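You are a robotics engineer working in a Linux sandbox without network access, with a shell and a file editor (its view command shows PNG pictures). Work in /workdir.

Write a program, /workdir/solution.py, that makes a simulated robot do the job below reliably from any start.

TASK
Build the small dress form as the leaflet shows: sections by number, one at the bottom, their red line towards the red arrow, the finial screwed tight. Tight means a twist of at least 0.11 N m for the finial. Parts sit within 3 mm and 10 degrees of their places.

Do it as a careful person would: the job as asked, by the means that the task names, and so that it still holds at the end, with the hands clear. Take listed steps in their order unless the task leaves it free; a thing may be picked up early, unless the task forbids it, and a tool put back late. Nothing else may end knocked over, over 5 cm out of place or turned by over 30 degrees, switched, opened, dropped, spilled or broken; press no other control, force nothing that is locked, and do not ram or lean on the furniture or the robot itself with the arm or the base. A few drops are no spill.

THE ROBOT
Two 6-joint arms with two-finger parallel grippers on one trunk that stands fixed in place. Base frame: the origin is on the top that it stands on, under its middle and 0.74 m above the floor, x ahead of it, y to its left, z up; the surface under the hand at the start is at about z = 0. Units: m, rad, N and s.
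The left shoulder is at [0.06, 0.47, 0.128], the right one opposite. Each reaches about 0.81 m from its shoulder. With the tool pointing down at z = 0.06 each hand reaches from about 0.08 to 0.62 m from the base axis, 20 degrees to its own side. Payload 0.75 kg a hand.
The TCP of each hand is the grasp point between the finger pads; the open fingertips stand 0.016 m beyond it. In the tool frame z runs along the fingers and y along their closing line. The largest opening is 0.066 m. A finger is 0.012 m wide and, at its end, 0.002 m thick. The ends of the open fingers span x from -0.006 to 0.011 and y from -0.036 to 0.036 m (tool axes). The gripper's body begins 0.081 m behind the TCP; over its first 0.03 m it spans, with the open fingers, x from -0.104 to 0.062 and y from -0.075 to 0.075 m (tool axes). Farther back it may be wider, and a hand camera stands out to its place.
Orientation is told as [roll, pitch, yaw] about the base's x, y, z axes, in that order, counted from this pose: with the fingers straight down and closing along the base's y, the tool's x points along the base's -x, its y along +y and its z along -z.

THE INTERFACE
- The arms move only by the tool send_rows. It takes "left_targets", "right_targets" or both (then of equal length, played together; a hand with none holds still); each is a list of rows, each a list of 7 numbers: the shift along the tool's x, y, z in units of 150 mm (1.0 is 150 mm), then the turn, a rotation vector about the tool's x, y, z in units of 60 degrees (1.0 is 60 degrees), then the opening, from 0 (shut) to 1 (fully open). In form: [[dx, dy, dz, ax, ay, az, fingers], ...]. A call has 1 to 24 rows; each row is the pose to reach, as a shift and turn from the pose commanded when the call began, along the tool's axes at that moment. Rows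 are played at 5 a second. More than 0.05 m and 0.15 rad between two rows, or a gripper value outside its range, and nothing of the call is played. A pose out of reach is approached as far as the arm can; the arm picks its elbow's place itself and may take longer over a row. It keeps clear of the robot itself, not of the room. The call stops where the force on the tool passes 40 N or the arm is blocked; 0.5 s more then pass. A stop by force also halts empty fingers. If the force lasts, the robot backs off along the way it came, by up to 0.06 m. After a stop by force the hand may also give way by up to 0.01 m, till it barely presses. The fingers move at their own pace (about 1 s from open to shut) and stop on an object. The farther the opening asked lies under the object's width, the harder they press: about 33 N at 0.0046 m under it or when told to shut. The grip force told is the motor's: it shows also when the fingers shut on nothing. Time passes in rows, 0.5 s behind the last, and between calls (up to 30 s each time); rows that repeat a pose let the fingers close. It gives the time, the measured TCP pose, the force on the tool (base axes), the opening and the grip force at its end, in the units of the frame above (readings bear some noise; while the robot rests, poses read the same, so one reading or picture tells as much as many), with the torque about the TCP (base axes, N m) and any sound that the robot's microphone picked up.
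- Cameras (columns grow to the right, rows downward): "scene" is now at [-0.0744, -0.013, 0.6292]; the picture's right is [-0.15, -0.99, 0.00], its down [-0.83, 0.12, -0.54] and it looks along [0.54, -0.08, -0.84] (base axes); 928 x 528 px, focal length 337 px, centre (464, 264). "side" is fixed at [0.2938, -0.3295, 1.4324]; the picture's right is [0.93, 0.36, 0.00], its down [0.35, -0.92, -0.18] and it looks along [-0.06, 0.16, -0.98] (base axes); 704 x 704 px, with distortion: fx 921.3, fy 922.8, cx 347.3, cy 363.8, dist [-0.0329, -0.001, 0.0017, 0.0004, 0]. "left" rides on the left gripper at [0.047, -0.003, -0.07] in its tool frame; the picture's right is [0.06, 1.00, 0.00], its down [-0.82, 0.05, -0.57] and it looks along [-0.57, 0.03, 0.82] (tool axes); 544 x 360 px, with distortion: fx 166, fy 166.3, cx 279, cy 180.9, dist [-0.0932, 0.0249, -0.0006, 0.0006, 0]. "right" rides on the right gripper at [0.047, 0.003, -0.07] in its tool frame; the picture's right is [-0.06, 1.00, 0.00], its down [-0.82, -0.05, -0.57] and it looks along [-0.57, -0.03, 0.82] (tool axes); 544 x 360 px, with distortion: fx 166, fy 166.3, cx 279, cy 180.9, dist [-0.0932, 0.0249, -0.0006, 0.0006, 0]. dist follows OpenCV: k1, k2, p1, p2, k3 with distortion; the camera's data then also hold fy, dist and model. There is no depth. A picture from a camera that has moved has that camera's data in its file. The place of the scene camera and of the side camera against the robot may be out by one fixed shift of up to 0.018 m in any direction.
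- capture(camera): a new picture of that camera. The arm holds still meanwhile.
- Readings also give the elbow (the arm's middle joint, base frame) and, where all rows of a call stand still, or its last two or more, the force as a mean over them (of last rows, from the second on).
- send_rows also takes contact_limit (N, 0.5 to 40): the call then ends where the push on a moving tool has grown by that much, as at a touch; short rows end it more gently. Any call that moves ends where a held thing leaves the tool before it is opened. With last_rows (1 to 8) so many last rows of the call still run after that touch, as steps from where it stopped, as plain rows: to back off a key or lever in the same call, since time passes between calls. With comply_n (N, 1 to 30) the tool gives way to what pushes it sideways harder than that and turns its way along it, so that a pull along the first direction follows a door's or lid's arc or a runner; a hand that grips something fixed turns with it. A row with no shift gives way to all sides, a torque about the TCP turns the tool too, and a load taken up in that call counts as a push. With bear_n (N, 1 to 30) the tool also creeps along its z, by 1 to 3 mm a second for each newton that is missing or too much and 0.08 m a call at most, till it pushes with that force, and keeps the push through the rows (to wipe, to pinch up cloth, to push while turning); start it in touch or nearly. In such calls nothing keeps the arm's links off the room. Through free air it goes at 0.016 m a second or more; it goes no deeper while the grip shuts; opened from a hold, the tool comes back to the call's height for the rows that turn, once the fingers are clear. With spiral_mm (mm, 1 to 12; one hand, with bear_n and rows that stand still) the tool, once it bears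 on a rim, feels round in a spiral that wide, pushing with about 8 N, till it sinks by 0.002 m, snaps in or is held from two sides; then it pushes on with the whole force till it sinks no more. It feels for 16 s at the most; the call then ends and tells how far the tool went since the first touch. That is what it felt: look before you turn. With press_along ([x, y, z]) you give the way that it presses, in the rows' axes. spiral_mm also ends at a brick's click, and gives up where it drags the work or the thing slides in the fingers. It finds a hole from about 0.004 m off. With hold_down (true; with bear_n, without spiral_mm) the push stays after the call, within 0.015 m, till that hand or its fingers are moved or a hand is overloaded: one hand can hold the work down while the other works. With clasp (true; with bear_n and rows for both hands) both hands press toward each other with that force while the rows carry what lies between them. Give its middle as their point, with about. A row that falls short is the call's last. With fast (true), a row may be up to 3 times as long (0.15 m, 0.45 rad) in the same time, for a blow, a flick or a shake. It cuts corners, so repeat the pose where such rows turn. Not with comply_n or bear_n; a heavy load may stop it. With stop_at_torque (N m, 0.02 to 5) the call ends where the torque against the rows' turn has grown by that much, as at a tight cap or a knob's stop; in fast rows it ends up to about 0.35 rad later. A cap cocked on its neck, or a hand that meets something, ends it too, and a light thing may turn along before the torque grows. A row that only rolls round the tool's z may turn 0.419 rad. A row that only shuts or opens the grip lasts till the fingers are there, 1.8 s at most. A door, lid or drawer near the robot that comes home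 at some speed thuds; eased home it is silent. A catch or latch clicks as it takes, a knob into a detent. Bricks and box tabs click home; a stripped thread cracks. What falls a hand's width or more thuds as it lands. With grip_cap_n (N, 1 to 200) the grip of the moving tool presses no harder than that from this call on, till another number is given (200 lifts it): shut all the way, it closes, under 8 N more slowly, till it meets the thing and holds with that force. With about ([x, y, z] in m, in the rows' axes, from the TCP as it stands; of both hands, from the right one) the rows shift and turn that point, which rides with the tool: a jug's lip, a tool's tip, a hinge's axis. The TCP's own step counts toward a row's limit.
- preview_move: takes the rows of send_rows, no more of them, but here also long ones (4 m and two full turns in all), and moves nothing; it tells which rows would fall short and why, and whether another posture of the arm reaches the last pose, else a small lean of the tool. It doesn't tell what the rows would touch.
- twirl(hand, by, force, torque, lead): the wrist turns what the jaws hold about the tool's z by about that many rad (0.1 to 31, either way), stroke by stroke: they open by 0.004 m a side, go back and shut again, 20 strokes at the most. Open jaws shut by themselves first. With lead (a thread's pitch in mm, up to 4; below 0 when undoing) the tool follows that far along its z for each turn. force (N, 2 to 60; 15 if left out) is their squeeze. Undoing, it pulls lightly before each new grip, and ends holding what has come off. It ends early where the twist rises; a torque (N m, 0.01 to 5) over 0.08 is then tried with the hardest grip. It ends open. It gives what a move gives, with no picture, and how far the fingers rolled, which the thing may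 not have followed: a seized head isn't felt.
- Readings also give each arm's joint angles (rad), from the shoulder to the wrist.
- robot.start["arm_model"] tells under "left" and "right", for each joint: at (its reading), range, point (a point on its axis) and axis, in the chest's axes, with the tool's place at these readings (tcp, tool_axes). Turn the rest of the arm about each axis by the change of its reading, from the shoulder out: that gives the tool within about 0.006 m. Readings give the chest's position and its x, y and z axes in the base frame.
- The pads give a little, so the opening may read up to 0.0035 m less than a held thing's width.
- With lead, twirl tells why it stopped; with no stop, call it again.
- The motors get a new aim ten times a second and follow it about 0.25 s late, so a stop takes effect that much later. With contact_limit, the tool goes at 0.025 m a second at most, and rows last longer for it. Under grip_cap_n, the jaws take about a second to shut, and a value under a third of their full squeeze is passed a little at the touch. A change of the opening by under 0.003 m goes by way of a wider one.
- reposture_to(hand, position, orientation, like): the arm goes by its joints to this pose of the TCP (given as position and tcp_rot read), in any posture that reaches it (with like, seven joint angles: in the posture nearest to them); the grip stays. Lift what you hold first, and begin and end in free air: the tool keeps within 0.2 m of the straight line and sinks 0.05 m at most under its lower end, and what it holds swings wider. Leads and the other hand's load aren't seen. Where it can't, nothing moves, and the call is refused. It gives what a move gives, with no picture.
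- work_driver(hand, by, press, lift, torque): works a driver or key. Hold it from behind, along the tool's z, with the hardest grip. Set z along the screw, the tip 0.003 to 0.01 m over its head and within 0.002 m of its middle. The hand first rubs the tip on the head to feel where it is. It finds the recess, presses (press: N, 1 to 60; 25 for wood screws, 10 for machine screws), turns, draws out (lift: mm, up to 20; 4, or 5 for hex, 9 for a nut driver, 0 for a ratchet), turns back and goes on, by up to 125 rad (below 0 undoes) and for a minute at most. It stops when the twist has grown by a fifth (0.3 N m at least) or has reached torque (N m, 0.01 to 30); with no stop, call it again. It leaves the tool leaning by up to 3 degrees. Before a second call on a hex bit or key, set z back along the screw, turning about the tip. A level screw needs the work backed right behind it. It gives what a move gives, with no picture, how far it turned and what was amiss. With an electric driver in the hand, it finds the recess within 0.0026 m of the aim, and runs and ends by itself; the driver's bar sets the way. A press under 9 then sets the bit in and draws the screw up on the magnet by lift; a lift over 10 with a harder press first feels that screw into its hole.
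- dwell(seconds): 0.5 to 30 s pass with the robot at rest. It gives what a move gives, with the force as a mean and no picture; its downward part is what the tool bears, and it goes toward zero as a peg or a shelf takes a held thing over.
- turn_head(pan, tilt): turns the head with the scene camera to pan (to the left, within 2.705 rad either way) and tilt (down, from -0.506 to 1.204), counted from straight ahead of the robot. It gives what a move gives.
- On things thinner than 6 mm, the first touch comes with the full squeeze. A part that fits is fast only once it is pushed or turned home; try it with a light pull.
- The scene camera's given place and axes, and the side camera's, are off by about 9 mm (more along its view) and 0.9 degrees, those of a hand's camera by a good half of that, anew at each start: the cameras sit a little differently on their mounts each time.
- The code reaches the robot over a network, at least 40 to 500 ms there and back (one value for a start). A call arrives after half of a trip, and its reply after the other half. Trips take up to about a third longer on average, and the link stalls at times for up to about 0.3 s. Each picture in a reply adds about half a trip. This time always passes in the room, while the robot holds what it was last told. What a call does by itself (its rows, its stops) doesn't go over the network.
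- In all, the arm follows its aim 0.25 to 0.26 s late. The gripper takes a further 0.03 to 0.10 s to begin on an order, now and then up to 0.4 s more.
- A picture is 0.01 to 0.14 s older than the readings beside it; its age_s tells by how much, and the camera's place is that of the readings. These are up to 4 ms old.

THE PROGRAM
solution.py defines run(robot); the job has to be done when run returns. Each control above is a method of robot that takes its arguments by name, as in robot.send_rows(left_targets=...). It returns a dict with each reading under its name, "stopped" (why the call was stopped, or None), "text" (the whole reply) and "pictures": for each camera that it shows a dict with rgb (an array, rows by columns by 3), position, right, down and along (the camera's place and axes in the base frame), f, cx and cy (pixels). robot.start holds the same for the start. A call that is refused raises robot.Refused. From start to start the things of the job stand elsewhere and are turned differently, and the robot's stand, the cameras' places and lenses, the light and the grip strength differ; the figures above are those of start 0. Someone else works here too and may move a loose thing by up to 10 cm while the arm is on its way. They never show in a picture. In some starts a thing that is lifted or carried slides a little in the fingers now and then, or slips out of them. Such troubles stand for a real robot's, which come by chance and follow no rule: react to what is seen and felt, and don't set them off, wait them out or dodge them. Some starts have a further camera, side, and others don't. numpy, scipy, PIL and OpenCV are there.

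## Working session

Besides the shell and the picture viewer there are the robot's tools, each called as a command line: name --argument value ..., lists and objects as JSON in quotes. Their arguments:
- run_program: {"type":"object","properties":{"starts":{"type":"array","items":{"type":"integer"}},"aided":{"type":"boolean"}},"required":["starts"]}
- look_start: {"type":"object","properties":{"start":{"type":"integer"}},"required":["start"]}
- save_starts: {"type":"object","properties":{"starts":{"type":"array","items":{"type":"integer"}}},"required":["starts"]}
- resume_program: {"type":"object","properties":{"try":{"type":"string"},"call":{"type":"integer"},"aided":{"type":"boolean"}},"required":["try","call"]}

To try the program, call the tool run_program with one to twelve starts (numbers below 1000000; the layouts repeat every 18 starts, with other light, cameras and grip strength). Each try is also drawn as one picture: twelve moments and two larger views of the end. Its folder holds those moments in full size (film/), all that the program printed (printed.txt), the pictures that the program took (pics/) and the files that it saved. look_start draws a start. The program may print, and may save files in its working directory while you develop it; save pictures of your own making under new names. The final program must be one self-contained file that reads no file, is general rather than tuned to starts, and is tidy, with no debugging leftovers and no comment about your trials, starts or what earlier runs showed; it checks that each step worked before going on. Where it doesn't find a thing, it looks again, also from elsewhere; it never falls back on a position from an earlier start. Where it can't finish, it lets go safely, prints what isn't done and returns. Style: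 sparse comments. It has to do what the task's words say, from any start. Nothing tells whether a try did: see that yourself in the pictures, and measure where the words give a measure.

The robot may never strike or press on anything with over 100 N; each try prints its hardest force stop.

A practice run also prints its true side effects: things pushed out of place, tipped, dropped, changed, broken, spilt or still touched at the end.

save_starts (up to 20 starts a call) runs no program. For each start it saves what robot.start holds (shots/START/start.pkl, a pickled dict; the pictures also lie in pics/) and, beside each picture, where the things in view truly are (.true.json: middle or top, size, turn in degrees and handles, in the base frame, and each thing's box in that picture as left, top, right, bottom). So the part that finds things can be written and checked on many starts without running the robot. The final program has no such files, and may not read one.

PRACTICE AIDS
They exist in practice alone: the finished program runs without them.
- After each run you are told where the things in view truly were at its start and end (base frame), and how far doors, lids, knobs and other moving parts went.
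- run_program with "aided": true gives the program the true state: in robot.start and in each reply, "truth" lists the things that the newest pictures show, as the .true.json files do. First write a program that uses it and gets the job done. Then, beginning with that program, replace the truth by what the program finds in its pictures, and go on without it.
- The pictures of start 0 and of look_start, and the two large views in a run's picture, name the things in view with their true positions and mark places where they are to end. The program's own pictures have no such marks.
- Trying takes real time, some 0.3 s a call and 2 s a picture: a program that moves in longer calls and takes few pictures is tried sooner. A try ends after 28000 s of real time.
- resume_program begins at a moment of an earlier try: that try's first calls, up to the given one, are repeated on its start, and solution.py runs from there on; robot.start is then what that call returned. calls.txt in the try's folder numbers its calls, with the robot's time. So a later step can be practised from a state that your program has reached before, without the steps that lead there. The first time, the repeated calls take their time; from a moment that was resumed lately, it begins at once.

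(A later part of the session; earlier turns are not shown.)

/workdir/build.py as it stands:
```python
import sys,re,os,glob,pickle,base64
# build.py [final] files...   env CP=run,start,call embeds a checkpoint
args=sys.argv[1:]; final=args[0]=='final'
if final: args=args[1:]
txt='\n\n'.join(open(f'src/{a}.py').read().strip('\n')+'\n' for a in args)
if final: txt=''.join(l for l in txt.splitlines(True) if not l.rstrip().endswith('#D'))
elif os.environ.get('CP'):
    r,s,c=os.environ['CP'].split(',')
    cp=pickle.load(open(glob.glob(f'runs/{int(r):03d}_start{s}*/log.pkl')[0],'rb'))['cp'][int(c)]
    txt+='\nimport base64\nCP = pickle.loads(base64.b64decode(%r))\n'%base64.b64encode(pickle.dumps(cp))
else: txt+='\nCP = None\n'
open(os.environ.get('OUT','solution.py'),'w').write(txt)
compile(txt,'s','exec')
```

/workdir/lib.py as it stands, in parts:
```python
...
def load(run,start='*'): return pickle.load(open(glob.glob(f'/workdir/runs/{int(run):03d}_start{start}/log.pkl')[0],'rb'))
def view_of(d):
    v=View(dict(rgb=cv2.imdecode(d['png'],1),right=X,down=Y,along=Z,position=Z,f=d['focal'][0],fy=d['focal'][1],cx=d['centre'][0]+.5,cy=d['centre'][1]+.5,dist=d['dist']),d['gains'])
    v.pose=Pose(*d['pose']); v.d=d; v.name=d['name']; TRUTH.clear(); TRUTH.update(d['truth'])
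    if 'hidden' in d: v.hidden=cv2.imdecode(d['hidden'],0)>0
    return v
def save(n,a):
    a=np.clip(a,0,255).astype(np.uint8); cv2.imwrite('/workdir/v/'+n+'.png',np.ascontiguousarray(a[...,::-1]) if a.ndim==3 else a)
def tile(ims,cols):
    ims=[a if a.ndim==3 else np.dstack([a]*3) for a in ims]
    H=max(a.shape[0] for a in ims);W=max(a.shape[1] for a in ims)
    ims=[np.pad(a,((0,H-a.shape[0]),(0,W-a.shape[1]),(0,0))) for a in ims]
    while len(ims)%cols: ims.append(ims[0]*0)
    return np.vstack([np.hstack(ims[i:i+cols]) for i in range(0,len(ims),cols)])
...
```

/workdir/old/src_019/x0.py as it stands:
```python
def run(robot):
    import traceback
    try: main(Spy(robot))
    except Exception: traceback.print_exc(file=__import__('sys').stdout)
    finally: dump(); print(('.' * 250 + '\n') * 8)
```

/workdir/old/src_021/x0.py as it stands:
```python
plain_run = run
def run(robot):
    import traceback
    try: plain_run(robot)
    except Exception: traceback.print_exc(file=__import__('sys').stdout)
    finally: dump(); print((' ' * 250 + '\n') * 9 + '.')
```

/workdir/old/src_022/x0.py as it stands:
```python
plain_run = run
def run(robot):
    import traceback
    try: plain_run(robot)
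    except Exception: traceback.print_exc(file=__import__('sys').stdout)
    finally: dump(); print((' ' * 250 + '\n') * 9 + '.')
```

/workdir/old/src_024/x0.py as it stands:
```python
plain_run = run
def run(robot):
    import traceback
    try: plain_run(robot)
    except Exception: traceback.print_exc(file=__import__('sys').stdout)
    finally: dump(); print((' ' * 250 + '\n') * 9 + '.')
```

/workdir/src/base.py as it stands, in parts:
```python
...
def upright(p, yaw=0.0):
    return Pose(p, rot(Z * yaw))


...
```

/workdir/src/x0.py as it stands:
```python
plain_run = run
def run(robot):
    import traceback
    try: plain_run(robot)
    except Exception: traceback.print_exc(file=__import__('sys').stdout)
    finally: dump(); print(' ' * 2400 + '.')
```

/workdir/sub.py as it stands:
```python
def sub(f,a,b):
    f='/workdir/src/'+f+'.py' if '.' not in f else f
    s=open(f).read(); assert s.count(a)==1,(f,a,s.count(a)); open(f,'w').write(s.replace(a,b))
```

run_program --starts '[104,152,123,4]' --aided true

```text
start 104: the program ran to its end; ended at 313 s after 142 calls; force stops 0; side effects: df pole is still touched; picture: runs/029_start104/film.png
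truly, at the start (base frame, m): wooden spacer middle [0.388, -0.337, 0.029], turned -166.0 degrees; thigh section middle [0.318, -0.227, 0.02], turned -97.0 degrees; hip section middle [0.131, 0.225, 0.018], turned 25.0 degrees; belly section middle [0.323, -0.094, 0.02], turned -28.0 degrees; waist section middle [0.375, 0.393, 0.02], turned 83.0 degrees; rib section middle [0.169, -0.31, 0.02], turned -38.0 degrees; bust section middle [0.185, 0.341, 0.02], turned 4.0 degrees; shoulder section middle [0.152, -0.131, 0.02], turned 123.0 degrees; neck piece middle [0.367, 0.469, 0.018], turned -167.0 degrees; square pole middle [0.352, 0.21, 0.133], turned -90.0 degrees; finial middle [0.301, -0.444, 0.016], turned -170.0 degrees; dress form kit board middle [0.282, 0.05, 0.022], turned -90.0 degrees; form foot middle [0.232, 0.05, 0.026], turned -90.0 degrees; dress form leaflet middle [0.558, 0.048, 0.133], turned -87.0 degrees
truly, at the end (base frame, m): wooden spacer middle [0.388, -0.337, 0.029], turned -166.0 degrees; thigh section middle [0.318, -0.227, 0.02], turned -97.0 degrees; hip section middle [0.131, 0.225, 0.018], turned 25.0 degrees; belly section middle [0.364, -0.067, 0.02], turned 180.0 degrees; waist section middle [0.376, 0.393, 0.02], turned 83.0 degrees; rib section middle [0.128, -0.298, 0.017], turned 66.0 degrees; bust section middle [0.245, 0.17, 0.02], turned -93.0 degrees; shoulder section middle [0.175, -0.138, 0.02], turned -154.0 degrees; neck piece middle [0.367, 0.469, 0.018], turned -167.0 degrees; square pole middle [0.123, 0.016, 0.076], turned -76.0 degrees; finial middle [0.301, -0.444, 0.016], turned -170.0 degrees
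0.0]
 140   309s v41 right look [-0.2 0.2 -0.1 | 0.0 -0.2 0.0] rest [0.0 0.2 -0.0 | 0.0 -0.2 0.0]
                                                                                                                                                                                                                                                                                                                                                                                                                                                                                                                                                                                                                                                                                                                                                                                                                                                                                                                                                                                                                                                                                                                                                                                                                                                                                                                                                                                                                                                                                                                                                                                                                                                                                                                                                                                                                                                                                                                                                                                                                                                                                                                                                                                                                                                                                                                                                                                              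                                                                                                  .

start 152: the program ran to its end; ended at 275 s after 141 calls; force stops 0; side effects: none; picture: runs/029_start152/film.png
truly, at the start (base frame, m): wooden spacer middle [0.201, -0.324, 0.029], turned 134.0 degrees; thigh section middle [0.356, -0.205, 0.02], turned 125.0 degrees; hip section middle [0.214, 0.233, 0.02], turned 115.0 degrees; belly section middle [0.349, -0.107, 0.02], turned 173.0 degrees; waist section middle [0.41, 0.461, 0.02], turned -82.0 degrees; rib section middle [0.258, -0.234, 0.02], turned -105.0 degrees; bust section middle [0.206, 0.386, 0.02], turned -168.0 degrees; shoulder section middle [0.197, -0.063, 0.02], turned -176.0 degrees; neck piece middle [0.352, 0.269, 0.018], turned -51.0 degrees; square pole middle [0.402, 0.21, 0.133], turned -90.0 degrees; finial middle [0.349, -0.311, 0.025], turned 42.0 degrees; form foot middle [0.282, 0.05, 0.026], turned -90.0 degrees; dress form kit board middle [0.332, 0.05, 0.022], turned -90.0 degrees; dress form leaflet middle [0.62, -0.019, 0.133], turned -91.0 degrees
truly, at the end (base frame, m): wooden spacer middle [0.201, -0.324, 0.029], turned 134.0 degrees; thigh section middle [0.356, -0.205, 0.02], turned 125.0 degrees; hip section middle [0.214, 0.233, 0.02], turned 115.0 degrees; belly section middle [0.417, -0.076, 0.02], turned -93.0 degrees; waist section middle [0.277, 0.17, 0.02], turned -90.0 degrees; rib section middle [0.489, -0.019, 0.017], turned -28.0 degrees; bust section middle [0.268, 0.417, 0.02], turned -150.0 degrees; shoulder section middle [0.197, -0.063, 0.02], turned -176.0 degrees; neck piece middle [0.352, 0.269, 0.018], turned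 -51.0 degrees; square pole middle [0.385, 0.291, 0.014], turned 163.0 degrees; finial middle [0.349, -0.311, 0.025], turned 42.0 degrees
 139   272s v41 right look [-0.9 -0.4 -0.7 | 0.0 -0.2 -0.0] rest [-0.5 -0.2 -0.3 | 0.0 -0.1 -0.0]
                                                                                                                                                                                                                                                                                                                                                                                                                                                                                                                                                                                                                                                                                                                                                                                                                                                                                                                                                                                                                                                                                                                                                                                                                                                                                                                                                                                                                                                                                                                                                                                                                                                                                                                                                                                                                                                                                                                                                                                                                                                                                                                                                                                                                                                    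                                                                                                                                                                                                                                            .

start 123: the program ran to its end; ended at 290 s after 146 calls; force stops 0; side effects: none; picture: runs/029_start123/film.png
truly, at the start (base frame, m): wooden spacer middle [0.25, -0.558, 0.02], turned 175.0 degrees; thigh section middle [0.477, -0.313, 0.019], turned 10.0 degrees; hip section middle [0.332, 0.143, 0.02], turned 178.0 degrees; belly section middle [0.441, -0.148, 0.02], turned -103.0 degrees; waist section middle [0.46, 0.225, 0.02], turned -43.0 degrees; rib section middle [0.292, -0.393, 0.02], turned 126.0 degrees; bust section middle [0.301, 0.277, 0.02], turned -163.0 degrees; shoulder section middle [0.266, -0.244, 0.02], turned -7.0 degrees; neck piece middle [0.154, 0.233, 0.009], turned 25.0 degrees; square pole middle [0.402, 0.11, 0.133], turned -90.0 degrees; finial middle [0.416, -0.44, 0.025], turned -94.0 degrees; form foot middle [0.282, -0.05, 0.026], turned -90.0 degrees; dress form kit board middle [0.332, -0.05, 0.022], turned -90.0 degrees; dress form leaflet middle [0.601, -0.045, 0.133], turned -92.0 degrees
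truly, at the end (base frame, m): wooden spacer middle [0.25, -0.558, 0.02], turned 175.0 degrees; thigh section middle [0.442, -0.345, 0.02], turned -48.0 degrees; hip section middle [0.332, 0.143, 0.02], turned 178.0 degrees; belly section middle [0.441, -0.148, 0.02], turned -103.0 degrees; waist section middle [0.46, 0.225, 0.02], turned -43.0 degrees; rib section middle [0.25, -0.343, 0.02], turned 91.0 degrees; bust section middle [0.306, 0.333, 0.02], turned -91.0 degrees; shoulder section middle [0.283, -0.174, 0.02], turned -89.0 degrees; neck piece middle [0.154, 0.233, 0.009], turned 25.0 degrees; square pole middle [0.178, -0.017, 0.018], turned -27.0 degrees; finial middle [0.416, -0.44, 0.025], turned -94.0 degrees

 144   287s v43 right look [-0.1 0.5 -0.1 | -0.1 -0.1 -0.0] rest [-0.0 0.4 -0.1 | -0.1 -0.1 0.0]
                                                                                                                                                                                                                                                                                                                                                                                                                                                                                                                                                                                                                                                                                                                                                                                                                                                                                                                                                                                                                                                                                                                                                                                                                                                                                                                                                                                                                                                                                                                                                                                                                          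                                                                                                                                                                                                                                                                                                                                                                                                                                                                                                                                                                                                                                                                                                                                                                                                                                                                      .

start 4: the program ran to its end; ended at 255 s after 130 calls; force stops 0; side effects: none; picture: runs/029_start4/film.png
truly, at the start (base frame, m): wooden spacer middle [0.25, -0.413, 0.029], turned -22.0 degrees; thigh section middle [0.391, -0.229, 0.02], turned -99.0 degrees; hip section middle [0.242, 0.184, 0.02], turned 10.0 degrees; belly section middle [0.403, -0.038, 0.02], turned -68.0 degrees; waist section middle [0.386, 0.248, 0.02], turned -96.0 degrees; rib section middle [0.254, -0.277, 0.02], turned 22.0 degrees; bust section middle [0.347, 0.39, 0.02], turned 21.0 degrees; shoulder section middle [0.22, -0.163, 0.02], turned 154.0 degrees; neck piece middle [0.43, 0.387, 0.018], turned -21.0 degrees; square pole middle [0.402, 0.16, 0.133], turned -90.0 degrees; finial middle [0.493, -0.321, 0.014], turned 90.0 degrees; form foot middle [0.282, 0.0, 0.026], turned -90.0 degrees; dress form kit board middle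 [0.332, 0.0, 0.022], turned -90.0 degrees; dress form leaflet middle [0.607, -0.019, 0.133], turned -94.0 degrees
truly, at the end (base frame, m): wooden spacer middle [0.25, -0.413, 0.029], turned -22.0 degrees; thigh section middle [0.391, -0.229, 0.02], turned -99.0 degrees; hip section middle [0.221, 0.231, 0.02], turned 24.0 degrees; belly section middle [0.403, -0.038, 0.02], turned -68.0 degrees; waist section middle [0.409, 0.209, 0.02], turned 110.0 degrees; rib section middle [0.344, -0.318, 0.02], turned -28.0 degrees; bust section middle [0.347, 0.39, 0.02], turned 21.0 degrees; shoulder section middle [0.278, -0.123, 0.02], turned -90.0 degrees; neck piece middle [0.43, 0.387, 0.018], turned -21.0 degrees; square pole middle [0.403, 0.111, 0.019], turned 140.0 degrees; finial middle [0.493, -0.321, 0.014], turned 90.0 degrees
128   253s v39 right look [-0.4 -0.4 -0.4 | 0.0 -0.2 -0.0] rest [-0.2 -0.2 -0.3 | -0.0 -0.1 -0.0]
                                                                                                                                                                                                                                                                                                                                                                                                                                                                                                                                                                                                                                                                                                                                                                                                                                                                                                                                                                                                                                                                                                                                                                                                                                                                                                                                                                                                                                                                                                        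                                                                                                                                                                                                                                                                                                                                                                                                                                                                                                                                                                                                                                                                                                                                                                                                                                                                                                                                                                                        .
```

```bash
cd /workdir && sed -i "s/' ' \* 2400/' ' * 2500/" src/x0.py; for s in 104 152 123 4; do grep -h RESULT runs/029_start$s/printed.txt | cut -c15-; echo; done; python3 - <<'E'
from lib import *
a=[]
for s in (104,152,123,4):
    L=load(29,s); c=list(L['cp'])[0]
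    v=view_of([d for d in L['views'] if d['name']=='scene' and d['call']<=c][-1]); a.append(cv2.resize(v.raw[140:440,200:730]*(1.6 if s==152 else 1),None,fx=1.4,fy=1.4,interpolation=cv2.INTER_CUBIC))
save('a',tile(a,2))
E
```

```text
8 RESULT section 5 (true [-154.0 -348.0 17.0] yaw 66 tilt 13)
0 RESULT section 3 (true [82.0 -117.0 20.0] yaw 180 tilt 180)
2 RESULT section 7 (true [-107.0 -188.0 20.0] yaw -154 tilt 180)
6 RESULT section 6 (true [-37.0 120.0 20.0] yaw -93 tilt 0)
8 RESULT pole (true [-45.0 3.0 167.0] yaw -90 tilt 0)

0 RESULT section 5 (true [157.0 -69.0 17.0] yaw -28 tilt 11)
2 RESULT section 3 (true [85.0 -126.0 20.0] yaw -93 tilt 180)
4 RESULT section 6 (true [-64.0 367.0 20.0] yaw -150 tilt 180)
6 RESULT section 4 (true [-55.0 120.0 20.0] yaw -90 tilt 0)
8 RESULT pole (true [53.0 241.0 14.0] yaw 163 tilt 90)

8 RESULT section 6 (true [-26.0 383.0 20.0] yaw -91 tilt 180)
4 RESULT section 1 (true [110.0 -295.0 20.0] yaw -48 tilt 180)
6 RESULT section 5 (true [-82.0 -293.0 20.0] yaw 91 tilt 0)
8 RESULT section 7 (true [-49.0 -124.0 20.0] yaw -89 tilt 0)
0 RESULT pole (true [-18.0 46.0 143.0] yaw -90 tilt 0)

8 RESULT section 5 (true [12.0 -318.0 20.0] yaw -28 tilt 0)
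0 RESULT section 4 (true [77.0 209.0 20.0] yaw 110 tilt 0)
2 RESULT section 2 (true [-111.0 231.0 20.0] yaw 24 tilt 180)
4 RESULT section 7 (true [-54.0 -123.0 20.0] yaw -90 tilt 0)
6 RESULT pole (true [71.0 111.0 19.0] yaw 140 tilt 93)
```

View /workdir/v/a.png

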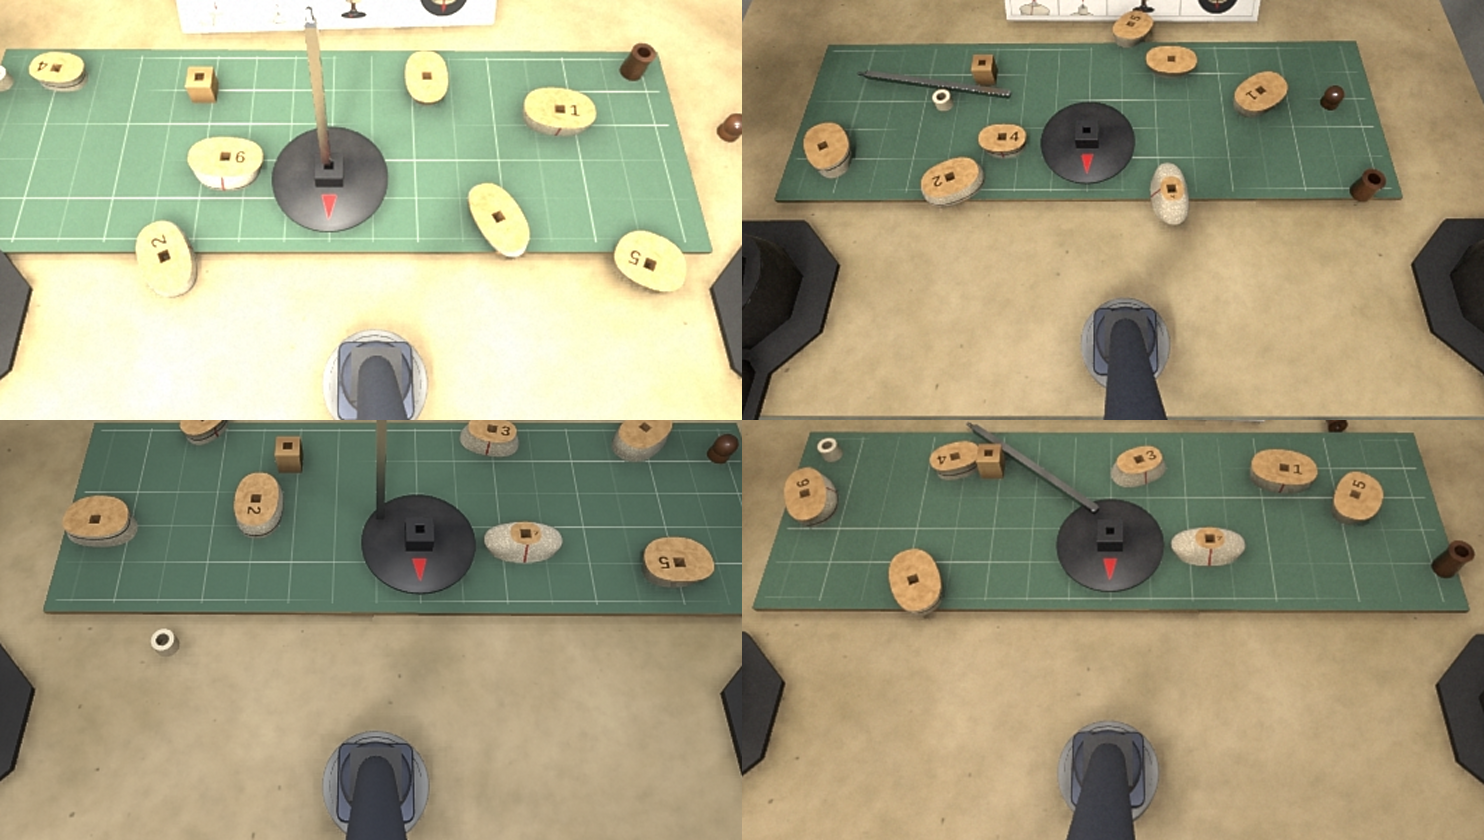

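```bash
cd /workdir
export OMP_NUM_THREADS=1; python3 dry.py 0 1 2 3 4 5 6 7 8 > o1 2>&1 & python3 dry.py 9 10 11 12 13 14 15 16 17 > o2 2>&1; wait; cat o1 o2 | grep -c "right50"; grep -v right50 o1 o2 | cut -c1-200; grep -c TROUBLE o1 o2; python3 - <<'E'
from sub import sub
sub('dbg',"'taken', ","'taken', 'stops so far', ")
E
python3 build.py base dbg arm kit see plan bench job x0
```

```text
18
o1:0
o2:0
```

run_program --starts '[41,104,152,125,105,139,123,156,112,135,108,114]' --aided true

```text
start 41: the program ran to its end; ended at 1017 s after 478 calls; force stops 0; side effects: none; picture: runs/030_start41/film.png
truly, at the start (base frame, m): wooden spacer middle [0.052, -0.248, 0.02], turned -120.0 degrees; thigh section middle [0.483, -0.318, 0.018], turned -175.0 degrees; hip section middle [0.283, 0.199, 0.02], turned -153.0 degrees; belly section middle [0.426, -0.191, 0.02], turned 73.0 degrees; waist section middle [0.397, 0.264, 0.02], turned -35.0 degrees; rib section middle [0.32, -0.305, 0.02], turned -130.0 degrees; bust section middle [0.25, 0.342, 0.02], turned 55.0 degrees; shoulder section middle [0.262, -0.155, 0.02], turned -80.0 degrees; neck piece middle [0.446, 0.333, 0.018], turned 32.0 degrees; square pole middle [0.402, 0.16, 0.133], turned -90.0 degrees; finial middle [0.415, -0.415, 0.025], turned 149.0 degrees; form foot middle [0.282, 0.0, 0.026], turned -90.0 degrees; dress form kit board middle [0.332, 0.0, 0.022], turned -90.0 degrees; dress form leaflet middle [0.614, 0.038, 0.133], turned -89.0 degrees
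truly, at the end (base frame, m): wooden spacer middle [0.282, 0.001, 0.063], turned 131.0 degrees; thigh section middle [0.284, 0.0, 0.094], turned -93.0 degrees; hip section middle [0.283, 0.0, 0.116], turned -93.0 degrees; belly section middle [0.282, 0.0, 0.138], turned -92.0 degrees; waist section middle [0.28, 0.0, 0.16], turned -94.0 degrees; rib section middle [0.277, 0.0, 0.181], turned -93.0 degrees; bust section middle [0.277, 0.001, 0.203], turned -94.0 degrees; shoulder section middle [0.281, 0.0, 0.225], turned -93.0 degrees; neck piece middle [0.281, 0.0, 0.245], turned 19.0 degrees; square pole middle [0.282, 0.0, 0.143], turned -93.0 degrees; finial middle [0.281, 0.0, 0.272], turned -32.0 degrees
                                                                                                                                                                                                                                                                                                                                                                                                                                                                                                                                                                                                                                                                                                                                                                                                                                                                                                                                                                                                                                                                                                                                                                                                                                                                                                                                                                                                                                                                                                                                                                                                                                                                                                                                           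                                                                                                                                                                                                                                                                                                                                                                                                                                                                                                                                                                                                                                                                                                                                                                                                                                                       .

start 104: the program ran to its end; ended at 1171 s after 494 calls; force stops 0; side effects: none; picture: runs/030_start104/film.png
truly, at the start (base frame, m): wooden spacer middle [0.388, -0.337, 0.029], turned -166.0 degrees; thigh section middle [0.318, -0.227, 0.02], turned -97.0 degrees; hip section middle [0.131, 0.225, 0.018], turned 25.0 degrees; belly section middle [0.323, -0.094, 0.02], turned -28.0 degrees; waist section middle [0.375, 0.393, 0.02], turned 83.0 degrees; rib section middle [0.169, -0.31, 0.02], turned -38.0 degrees; bust section middle [0.185, 0.341, 0.02], turned 4.0 degrees; shoulder section middle [0.152, -0.131, 0.02], turned 123.0 degrees; neck piece middle [0.367, 0.469, 0.018], turned -167.0 degrees; square pole middle [0.352, 0.21, 0.133], turned -90.0 degrees; finial middle [0.301, -0.444, 0.016], turned -170.0 degrees; dress form kit board middle [0.282, 0.05, 0.022], turned -90.0 degrees; form foot middle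 [0.232, 0.05, 0.026], turned -90.0 degrees; dress form leaflet middle [0.558, 0.048, 0.133], turned -87.0 degrees
truly, at the end (base frame, m): wooden spacer middle [0.232, 0.049, 0.063], turned 139.0 degrees; thigh section middle [0.234, 0.049, 0.094], turned -94.0 degrees; hip section middle [0.234, 0.049, 0.116], turned -94.0 degrees; belly section middle [0.232, 0.049, 0.138], turned -94.0 degrees; waist section middle [0.23, 0.049, 0.16], turned -94.0 degrees; rib section middle [0.227, 0.049, 0.181], turned -92.0 degrees; bust section middle [0.228, 0.049, 0.203], turned -95.0 degrees; shoulder section middle [0.231, 0.049, 0.225], turned -92.0 degrees; neck piece middle [0.232, 0.049, 0.245], turned 26.0 degrees; square pole middle [0.232, 0.049, 0.143], turned -93.0 degrees; finial middle [0.232, 0.049, 0.272], turned 172.0 degrees
                                                                                                                                                                                                                                                                                                                                                                                                                                                                                                                                                                                                                                                                                                                                                                                                                                                                                                                                                                                                                                                                                                                                                                                                                                                                                                                                                                                                                                                                                                                                                                                                      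                                                                                                                                                                                                                                                                                                                                                                                                                                                                                                                                                                                                                                                                                                                                                                                                                                                                                                                                                                                            .

start 152: the program ran to its end; ended at 1054 s after 485 calls; force stops 0; side effects: none; picture: runs/030_start152/film.png
truly, at the start (base frame, m): wooden spacer middle [0.201, -0.324, 0.029], turned 134.0 degrees; thigh section middle [0.356, -0.205, 0.02], turned 125.0 degrees; hip section middle [0.214, 0.233, 0.02], turned 115.0 degrees; belly section middle [0.349, -0.107, 0.02], turned 173.0 degrees; waist section middle [0.41, 0.461, 0.02], turned -82.0 degrees; rib section middle [0.258, -0.234, 0.02], turned -105.0 degrees; bust section middle [0.206, 0.386, 0.02], turned -168.0 degrees; shoulder section middle [0.197, -0.063, 0.02], turned -176.0 degrees; neck piece middle [0.352, 0.269, 0.018], turned -51.0 degrees; square pole middle [0.402, 0.21, 0.133], turned -90.0 degrees; finial middle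 [0.349, -0.311, 0.025], turned 42.0 degrees; form foot middle [0.282, 0.05, 0.026], turned -90.0 degrees; dress form kit board middle [0.332, 0.05, 0.022], turned -90.0 degrees; dress form leaflet middle [0.62, -0.019, 0.133], turned -91.0 degrees
truly, at the end (base frame, m): wooden spacer middle [0.281, 0.05, 0.063], turned 87.0 degrees; thigh section middle [0.284, 0.05, 0.094], turned -93.0 degrees; hip section middle [0.284, 0.05, 0.116], turned -93.0 degrees; belly section middle [0.282, 0.05, 0.138], turned -92.0 degrees; waist section middle [0.28, 0.05, 0.16], turned -92.0 degrees; rib section middle [0.277, 0.05, 0.181], turned -93.0 degrees; bust section middle [0.277, 0.05, 0.203], turned -95.0 degrees; shoulder section middle [0.281, 0.05, 0.225], turned -93.0 degrees; neck piece middle [0.281, 0.05, 0.245], turned -40.0 degrees; square pole middle [0.282, 0.05, 0.143], turned -93.0 degrees; finial middle [0.282, 0.05, 0.272], turned 9.0 degrees
                                                                                                                                                                                                                                                                                                                                                                                                                                                                                                                                                                                                                                                                                                                                                                                                                                                                                                                                                                                                                                                                                                                                                                                                                                                                                                                                                                                                                                                                             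                                                                                                                                                                                                                                                                                                                                                                                                                                                                                                                                                                                                                                                                                                                                                                                                                                                                                                                                                                                                                                                                                                                     .

start 125: the program ran to its end; ended at 1098 s after 481 calls; force stops 0; side effects: none; picture: runs/030_start125/film.png
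truly, at the start (base frame, m): wooden spacer middle [0.17, -0.377, 0.029], turned -90.0 degrees; thigh section middle [0.299, -0.224, 0.02], turned -17.0 degrees; hip section middle [0.24, 0.14, 0.02], turned 148.0 degrees; belly section middle [0.368, -0.089, 0.02], turned 129.0 degrees; waist section middle [0.26, 0.245, 0.02], turned 169.0 degrees; rib section middle [0.155, -0.297, 0.02], turned -51.0 degrees; bust section middle [0.145, 0.273, 0.02], turned -37.0 degrees; shoulder section middle [0.13, -0.147, 0.018], turned -44.0 degrees; neck piece middle [0.115, 0.103, 0.009], turned 179.0 degrees; square pole middle [0.352, 0.16, 0.133], turned -90.0 degrees; finial middle [0.362, -0.347, 0.025], turned 108.0 degrees; dress form kit board middle [0.282, 0.0, 0.022], turned -90.0 degrees; form foot middle [0.232, 0.0, 0.026], turned -90.0 degrees; dress form leaflet middle [0.567, -0.006, 0.133], turned -86.0 degrees
truly, at the end (base frame, m): wooden spacer middle [0.232, 0.0, 0.063], turned 85.0 degrees; thigh section middle [0.234, 0.0, 0.094], turned -94.0 degrees; hip section middle [0.234, 0.0, 0.116], turned -93.0 degrees; belly section middle [0.232, 0.0, 0.138], turned -93.0 degrees; waist section middle [0.23, 0.0, 0.16], turned -93.0 degrees; rib section middle [0.226, 0.0, 0.181], turned -93.0 degrees; bust section middle [0.227, 0.0, 0.203], turned -94.0 degrees; shoulder section middle [0.231, 0.0, 0.225], turned -93.0 degrees; neck piece middle [0.231, 0.0, 0.245], turned -124.0 degrees; square pole middle [0.232, 0.0, 0.143], turned -93.0 degrees; finial middle [0.231, 0.0, 0.272], turned -90.0 degrees
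                                                                                                                                                                                                                                                                                                                                                                                                                                                                                                                                                                                                                                                                                                                                                                                                                                                                                                                                                                                                                                                                                                                                                                                                                                                                                                                                                                                                                                                                                                                                                                                                                                                                                                                                                                                                                                                                                                                                                                                                                                                                                                                                                                                                                                                                                                                                                                                                                                                                                                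                                                                                                  .

start 105: the program ran to its end; ended at 1040 s after 433 calls; force stops 0; side effects: none; picture: runs/030_start105/film.png
truly, at the start (base frame, m): wooden spacer middle [0.25, -0.558, 0.02], turned 175.0 degrees; thigh section middle [0.477, -0.313, 0.019], turned 10.0 degrees; hip section middle [0.332, 0.143, 0.02], turned 178.0 degrees; belly section middle [0.442, -0.148, 0.02], turned -103.0 degrees; waist section middle [0.46, 0.225, 0.02], turned -43.0 degrees; rib section middle [0.292, -0.393, 0.02], turned 126.0 degrees; bust section middle [0.301, 0.277, 0.02], turned -163.0 degrees; shoulder section middle [0.266, -0.244, 0.02], turned -7.0 degrees; neck piece middle [0.154, 0.233, 0.009], turned 25.0 degrees; square pole middle [0.402, 0.11, 0.133], turned -90.0 degrees; finial middle [0.416, -0.44, 0.025], turned -94.0 degrees; form foot middle [0.282, -0.05, 0.026], turned -90.0 degrees; dress form kit board middle [0.332, -0.05, 0.022], turned -90.0 degrees; dress form leaflet middle [0.601, -0.045, 0.133], turned -92.0 degrees
truly, at the end (base frame, m): wooden spacer middle [0.281, -0.049, 0.063], turned -176.0 degrees; thigh section middle [0.284, -0.05, 0.094], turned -94.0 degrees; hip section middle [0.284, -0.05, 0.116], turned -94.0 degrees; belly section middle [0.282, -0.05, 0.138], turned -94.0 degrees; waist section middle [0.28, -0.05, 0.16], turned -94.0 degrees; rib section middle [0.277, -0.05, 0.181], turned -93.0 degrees; bust section middle [0.277, -0.05, 0.203], turned -95.0 degrees; shoulder section middle [0.281, -0.05, 0.225], turned -92.0 degrees; neck piece middle [0.281, -0.05, 0.245], turned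 78.0 degrees; square pole middle [0.282, -0.05, 0.143], turned -92.0 degrees; finial middle [0.281, -0.05, 0.272], turned 86.0 degrees
                                                                                                                                                                                                                                                                                                                                                                                                                                                                                                                                                                                                                                                                                                                                                                                                                                                                                                                                                                                                                                                                                                                                                                                                                                                                                                                                                                                                                                                                                                                                                                                                                                                                                                                                                                                                                                                                                                                                                                                                                                                                                                                                                                                                                                                                                                                                                        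                                                                                                                                                                                                                                          .

start 139: the program ran to its end; ended at 1239 s after 488 calls; force stops 0; side effects: none; picture: runs/030_start139/film.png
truly, at the start (base frame, m): wooden spacer middle [0.469, -0.13, 0.029], turned 74.0 degrees; thigh section middle [0.338, -0.255, 0.02], turned 73.0 degrees; hip section middle [0.248, 0.194, 0.02], turned -147.0 degrees; belly section middle [0.362, -0.15, 0.02], turned 74.0 degrees; waist section middle [0.46, 0.349, 0.02], turned -26.0 degrees; rib section middle [0.198, -0.36, 0.02], turned 127.0 degrees; bust section middle [0.307, 0.304, 0.02], turned -150.0 degrees; shoulder section middle [0.217, -0.18, 0.02], turned 51.0 degrees; neck piece middle [0.208, 0.365, 0.018], turned 171.0 degrees; square pole middle [0.402, 0.16, 0.133], turned -90.0 degrees; finial middle [0.466, -0.396, 0.025], turned -142.0 degrees; form foot middle [0.282, 0.0, 0.026], turned -90.0 degrees; dress form kit board middle [0.332, 0.0, 0.022], turned -90.0 degrees; dress form leaflet middle [0.615, 0.031, 0.133], turned -88.0 degrees
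truly, at the end (base frame, m): wooden spacer middle [0.282, 0.001, 0.063], turned -140.0 degrees; thigh section middle [0.284, 0.0, 0.094], turned -93.0 degrees; hip section middle [0.284, 0.0, 0.116], turned -94.0 degrees; belly section middle [0.282, 0.0, 0.138], turned -94.0 degrees; waist section middle [0.28, 0.0, 0.16], turned -94.0 degrees; rib section middle [0.277, 0.0, 0.181], turned -94.0 degrees; bust section middle [0.277, 0.0, 0.203], turned -95.0 degrees; shoulder section middle [0.281, 0.0, 0.225], turned -94.0 degrees; neck piece middle [0.282, -0.001, 0.245], turned -146.0 degrees; square pole middle [0.282, 0.0, 0.143], turned -93.0 degrees; finial middle [0.282, 0.0, 0.272], turned 34.0 degrees
                                                                                                                                                                                                                                                                                                                                                                                                                                                                                                                                                                                                                                                                                                                                                                                                                                                                                                                                                                                                                                                                                                                                                                                                                                                                                                                                                                                                                                                                                                                                                                                                                                                                                                                                        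                                                                                                                                                                                                                                                                                                                                                                                                                                                                                                                                                                                                                                                                                                                                                                                                                                                          .

start 123: the program ran to its end; ended at 985 s after 443 calls; force stops 0; side effects: none; picture: runs/030_start123/film.png
truly, at the start (base frame, m): wooden spacer middle [0.25, -0.558, 0.02], turned 175.0 degrees; thigh section middle [0.477, -0.313, 0.019], turned 10.0 degrees; hip section middle [0.332, 0.143, 0.02], turned 178.0 degrees; belly section middle [0.441, -0.148, 0.02], turned -103.0 degrees; waist section middle [0.46, 0.225, 0.02], turned -43.0 degrees; rib section middle [0.292, -0.393, 0.02], turned 126.0 degrees; bust section middle [0.301, 0.277, 0.02], turned -163.0 degrees; shoulder section middle [0.266, -0.244, 0.02], turned -7.0 degrees; neck piece middle [0.154, 0.233, 0.009], turned 25.0 degrees; square pole middle [0.402, 0.11, 0.133], turned -90.0 degrees; finial middle [0.416, -0.44, 0.025], turned -94.0 degrees; form foot middle [0.282, -0.05, 0.026], turned -90.0 degrees; dress form kit board middle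 [0.332, -0.05, 0.022], turned -90.0 degrees; dress form leaflet middle [0.601, -0.045, 0.133], turned -92.0 degrees
truly, at the end (base frame, m): wooden spacer middle [0.282, -0.05, 0.063], turned -175.0 degrees; thigh section middle [0.284, -0.05, 0.094], turned -94.0 degrees; hip section middle [0.284, -0.05, 0.116], turned -94.0 degrees; belly section middle [0.282, -0.05, 0.138], turned -94.0 degrees; waist section middle [0.28, -0.05, 0.16], turned -94.0 degrees; rib section middle [0.277, -0.05, 0.181], turned -93.0 degrees; bust section middle [0.278, -0.05, 0.203], turned -96.0 degrees; shoulder section middle [0.281, -0.05, 0.225], turned -93.0 degrees; neck piece middle [0.282, -0.05, 0.245], turned -85.0 degrees; square pole middle [0.282, -0.05, 0.143], turned -93.0 degrees; finial middle [0.282, -0.05, 0.272], turned 83.0 degrees
                                                                                                                                                                                                                                                                                                                                                                                                                                                                                                                                                                                                                                                                                                                                                                                                                                                                                                                                                                                                                                                                                                                                                                                                                                                                                                                                                                                                                                                                                                                                                                                                   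                                                                                                                                                                                                                                                                                                                                                                                                                                                                                                                                                                                                                                                                                                                                                                                                                                                                                                                                                                                               .

start 156: the program ran to its end; ended at 1213 s after 493 calls; force stops 0; side effects: none; picture: runs/030_start156/film.png
truly, at the start (base frame, m): wooden spacer middle [0.326, -0.491, 0.02], turned -1.0 degrees; thigh section middle [0.379, -0.266, 0.02], turned -50.0 degrees; hip section middle [0.327, 0.149, 0.02], turned 117.0 degrees; belly section middle [0.365, -0.142, 0.02], turned -89.0 degrees; waist section middle [0.378, 0.35, 0.02], turned 159.0 degrees; rib section middle [0.198, -0.332, 0.02], turned 16.0 degrees; bust section middle [0.21, 0.334, 0.02], turned 112.0 degrees; shoulder section middle [0.249, -0.207, 0.02], turned 95.0 degrees; neck piece middle [0.23, 0.158, 0.018], turned -137.0 degrees; square pole middle [0.402, 0.16, 0.133], turned -90.0 degrees; finial middle [0.491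, -0.363, 0.014], turned 92.0 degrees; form foot middle [0.282, 0.0, 0.026], turned -90.0 degrees; dress form kit board middle [0.332, 0.0, 0.022], turned -90.0 degrees; dress form leaflet middle [0.604, -0.063, 0.133], turned -85.0 degrees
truly, at the end (base frame, m): wooden spacer middle [0.281, 0.0, 0.063], turned -6.0 degrees; thigh section middle [0.283, 0.0, 0.094], turned -92.0 degrees; hip section middle [0.283, 0.0, 0.116], turned -94.0 degrees; belly section middle [0.282, 0.0, 0.138], turned -93.0 degrees; waist section middle [0.28, 0.0, 0.16], turned -93.0 degrees; rib section middle [0.276, 0.0, 0.181], turned -93.0 degrees; bust section middle [0.277, 0.0, 0.203], turned -93.0 degrees; shoulder section middle [0.28, 0.0, 0.225], turned -93.0 degrees; neck piece middle [0.281, 0.0, 0.245], turned 127.0 degrees; square pole middle [0.281, 0.0, 0.143], turned -93.0 degrees; finial middle [0.281, 0.0, 0.272], turned 121.0 degrees
                                                                                                                                                                                                                                                                                                                                                                                                                                                                                                                                                                                                                                                                                                                                                                                                                                                                                                                                                                                                                                                                                                                                                                                                                                                                                                                                                                                                                                                                                               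                                                                                                                                                                                                                                                                                                                                                                                                                                                                                                                                                                                                                                                                                                                                                                                                                                                                                                                                                                                                                                                                                                   .

start 112: the program ran to its end; ended at 1023 s after 437 calls; force stops 0; side effects: none; picture: runs/030_start112/film.png
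truly, at the start (base frame, m): wooden spacer middle [0.25, -0.413, 0.029], turned -22.0 degrees; thigh section middle [0.391, -0.229, 0.02], turned -99.0 degrees; hip section middle [0.242, 0.184, 0.02], turned 10.0 degrees; belly section middle [0.403, -0.038, 0.02], turned -68.0 degrees; waist section middle [0.387, 0.248, 0.02], turned -96.0 degrees; rib section middle [0.254, -0.277, 0.02], turned 22.0 degrees; bust section middle [0.348, 0.39, 0.02], turned 21.0 degrees; shoulder section middle [0.22, -0.164, 0.02], turned 154.0 degrees; neck piece middle [0.43, 0.387, 0.018], turned -21.0 degrees; square pole middle [0.402, 0.16, 0.133], turned -90.0 degrees; finial middle [0.493, -0.322, 0.014], turned 90.0 degrees; form foot middle [0.282, 0.0, 0.026], turned -90.0 degrees; dress form kit board middle [0.332, 0.0, 0.022], turned -90.0 degrees; dress form leaflet middle [0.607, -0.019, 0.133], turned -94.0 degrees
truly, at the end (base frame, m): wooden spacer middle [0.282, 0.0, 0.063], turned -53.0 degrees; thigh section middle [0.284, 0.0, 0.094], turned -93.0 degrees; hip section middle [0.283, 0.0, 0.116], turned -93.0 degrees; belly section middle [0.282, 0.0, 0.138], turned -93.0 degrees; waist section middle [0.28, 0.0, 0.16], turned -93.0 degrees; rib section middle [0.277, 0.0, 0.181], turned -93.0 degrees; bust section middle [0.277, 0.0, 0.203], turned -95.0 degrees; shoulder section middle [0.281, 0.0, 0.225], turned -94.0 degrees; neck piece middle [0.281, 0.0, 0.245], turned -41.0 degrees; square pole middle [0.282, 0.0, 0.143], turned -93.0 degrees; finial middle [0.282, 0.0, 0.272], turned 105.0 degrees
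                                                                                                                                                                                                                                                                                                                                                                                                                                                                                                                                                                                                                                                                                                                                                                                                                                                                                                                                                                                                                                                                                                                                                                                                                                                                                                                                                                                                                                                                                                                                                                                                                                                                                                                                                                                                                                                                                                                                                                                                                                                                                                                                                                                                                                                                                                                                                                                                                                                                                                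                                                                                                  .

start 135: the program ran to its end; ended at 1147 s after 493 calls; force stops 0; side effects: none; picture: runs/030_start135/film.png
truly, at the start (base frame, m): wooden spacer middle [0.169, -0.123, 0.02], turned 146.0 degrees; thigh section middle [0.326, -0.295, 0.02], turned 19.0 degrees; hip section middle [0.204, 0.172, 0.02], turned 21.0 degrees; belly section middle [0.39, -0.184, 0.02], turned 115.0 degrees; waist section middle [0.42, 0.26, 0.02], turned -118.0 degrees; rib section middle [0.175, -0.359, 0.017], turned 79.0 degrees; bust section middle [0.187, 0.32, 0.019], turned 7.0 degrees; shoulder section middle [0.195, -0.222, 0.02], turned -14.0 degrees; neck piece middle [0.456, 0.182, 0.018], turned 160.0 degrees; square pole middle [0.402, 0.16, 0.133], turned -90.0 degrees; finial middle [0.344, -0.397, 0.025], turned -15.0 degrees; form foot middle [0.282, 0.0, 0.026], turned -90.0 degrees; dress form kit board middle [0.332, 0.0, 0.022], turned -90.0 degrees; dress form leaflet middle [0.594, 0.053, 0.133], turned -90.0 degrees
truly, at the end (base frame, m): wooden spacer middle [0.282, 0.0, 0.063], turned 67.0 degrees; thigh section middle [0.284, 0.0, 0.094], turned -93.0 degrees; hip section middle [0.284, 0.0, 0.116], turned -93.0 degrees; belly section middle [0.283, 0.0, 0.138], turned -93.0 degrees; waist section middle [0.281, 0.0, 0.16], turned -93.0 degrees; rib section middle [0.277, 0.0, 0.181], turned -91.0 degrees; bust section middle [0.278, 0.0, 0.203], turned -93.0 degrees; shoulder section middle [0.282, 0.0, 0.225], turned -92.0 degrees; neck piece middle [0.282, -0.001, 0.245], turned 127.0 degrees; square pole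 middle [0.282, 0.0, 0.143], turned -93.0 degrees; finial middle [0.282, 0.0, 0.272], turned 148.0 degrees
                                                                                                                                                                                                                                                                                                                                                                                                                                                                                                                                                                                                                                                                                                                                                                                                                                                                                                                                                                                                                                                                                                                                                                                                                                                                                                                                                                                                                                                                                                                                                                                                                                                                                                                                                                                                                                                                                                                                                                                                                                                                                                                                                                                                                                                                                                                                                                                     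                                                                                                                                                                                                             .

start 108: the program ran to its end; ended at 1046 s after 481 calls; force stops 0; side effects: none; picture: runs/030_start108/film.png
truly, at the start (base frame, m): wooden spacer middle [0.147, -0.269, 0.02], turned -94.0 degrees; thigh section middle [0.353, -0.309, 0.02], turned -165.0 degrees; hip section middle [0.188, 0.165, 0.019], turned -109.0 degrees; belly section middle [0.392, -0.155, 0.02], turned -165.0 degrees; waist section middle [0.438, 0.346, 0.02], turned 123.0 degrees; rib section middle [0.228, -0.353, 0.02], turned -130.0 degrees; bust section middle [0.333, 0.217, 0.02], turned 100.0 degrees; shoulder section middle [0.217, -0.165, 0.02], turned 132.0 degrees; neck piece middle [0.46, 0.145, 0.018], turned -14.0 degrees; square pole middle [0.402, 0.16, 0.133], turned -90.0 degrees; finial middle [0.221, -0.479, 0.016], turned 179.0 degrees; form foot middle [0.282, 0.0, 0.026], turned -90.0 degrees; dress form kit board middle [0.332, 0.0, 0.022], turned -90.0 degrees; dress form leaflet middle [0.616, 0.04, 0.133], turned -86.0 degrees
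truly, at the end (base frame, m): wooden spacer middle [0.282, 0.0, 0.063], turned 172.0 degrees; thigh section middle [0.284, 0.0, 0.094], turned -94.0 degrees; hip section middle [0.284, 0.0, 0.116], turned -94.0 degrees; belly section middle [0.282, 0.0, 0.138], turned -94.0 degrees; waist section middle [0.28, 0.0, 0.16], turned -94.0 degrees; rib section middle [0.277, 0.0, 0.181], turned -94.0 degrees; bust section middle [0.277, 0.0, 0.203], turned -94.0 degrees; shoulder section middle [0.281, 0.0, 0.225], turned -93.0 degrees; neck piece middle [0.281, 0.0, 0.245], turned -22.0 degrees; square pole middle [0.282, 0.0, 0.143], turned -93.0 degrees; finial middle [0.282, 0.0, 0.272], turned 11.0 degrees
                                                                                                                                                                                                                                                                                                                                                                                                                                                                                                                                                                                                                                                                                                                                                                                                                                                                                                                                                                                                                                                                                                                                                                                                                                                                                                                                                                                                                                                                                                                                                                                                                                                                                                                                               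                                                                                                                                                                                                                                                                                                                                                                                                                                                                                                                                                                                                                                                                                                                                                                                                                                                   .

start 114: the program ran to its end; ended at 1617 s after 793 calls; force stops 0; side effects: none; picture: runs/030_start114/film.png
truly, at the start (base frame, m): wooden spacer middle [0.448, -0.203, 0.015], turned 87.0 degrees; thigh section middle [0.322, -0.172, 0.02], turned 65.0 degrees; hip section middle [0.237, 0.193, 0.02], turned 101.0 degrees; belly section middle [0.38, -0.045, 0.02], turned -156.0 degrees; waist section middle [0.338, 0.426, 0.02], turned -5.0 degrees; rib section middle [0.237, -0.312, 0.02], turned 51.0 degrees; bust section middle [0.131, 0.33, 0.018], turned 41.0 degrees; shoulder section middle [0.214, -0.149, 0.02], turned 83.0 degrees; neck piece middle [0.416, 0.382, 0.018], turned 102.0 degrees; square pole middle [0.352, 0.21, 0.133], turned -90.0 degrees; finial middle [0.336, -0.411, 0.013], turned 176.0 degrees; dress form kit board middle [0.282, 0.05, 0.022], turned -90.0 degrees; form foot middle [0.232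, 0.05, 0.026], turned -90.0 degrees; dress form leaflet middle [0.54, 0.12, 0.133], turned -91.0 degrees
truly, at the end (base frame, m): wooden spacer middle [0.364, 0.071, 0.024], turned -36.0 degrees; thigh section middle [0.322, -0.172, 0.02], turned 65.0 degrees; hip section middle [0.237, 0.193, 0.02], turned 101.0 degrees; belly section middle [0.38, -0.045, 0.02], turned -156.0 degrees; waist section middle [0.338, 0.426, 0.02], turned -5.0 degrees; rib section middle [0.237, -0.312, 0.02], turned 51.0 degrees; bust section middle [0.131, 0.33, 0.018], turned 41.0 degrees; shoulder section middle [0.215, -0.149, 0.02], turned 83.0 degrees; neck piece middle [0.416, 0.382, 0.018], turned 102.0 degrees; square pole middle [0.235, 0.05, 0.143], turned -90.0 degrees; finial middle [0.336, -0.411, 0.013], turned 176.0 degrees
                                                                                                                                                                                                                                                                                                                                                                                                                                                                                                                                                                                                                                                                                                                                                                                                                                                                                                                                                                                                                                                                                                                                                                                                                                                                                                                                                                                                                                                                                                                                                                                                                    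                                                                                                                                                                                                                                                                                                                                                                                                                                                                                                                                                                                                                                                                                                                                                                                                                                                                                                                                                                              .
```

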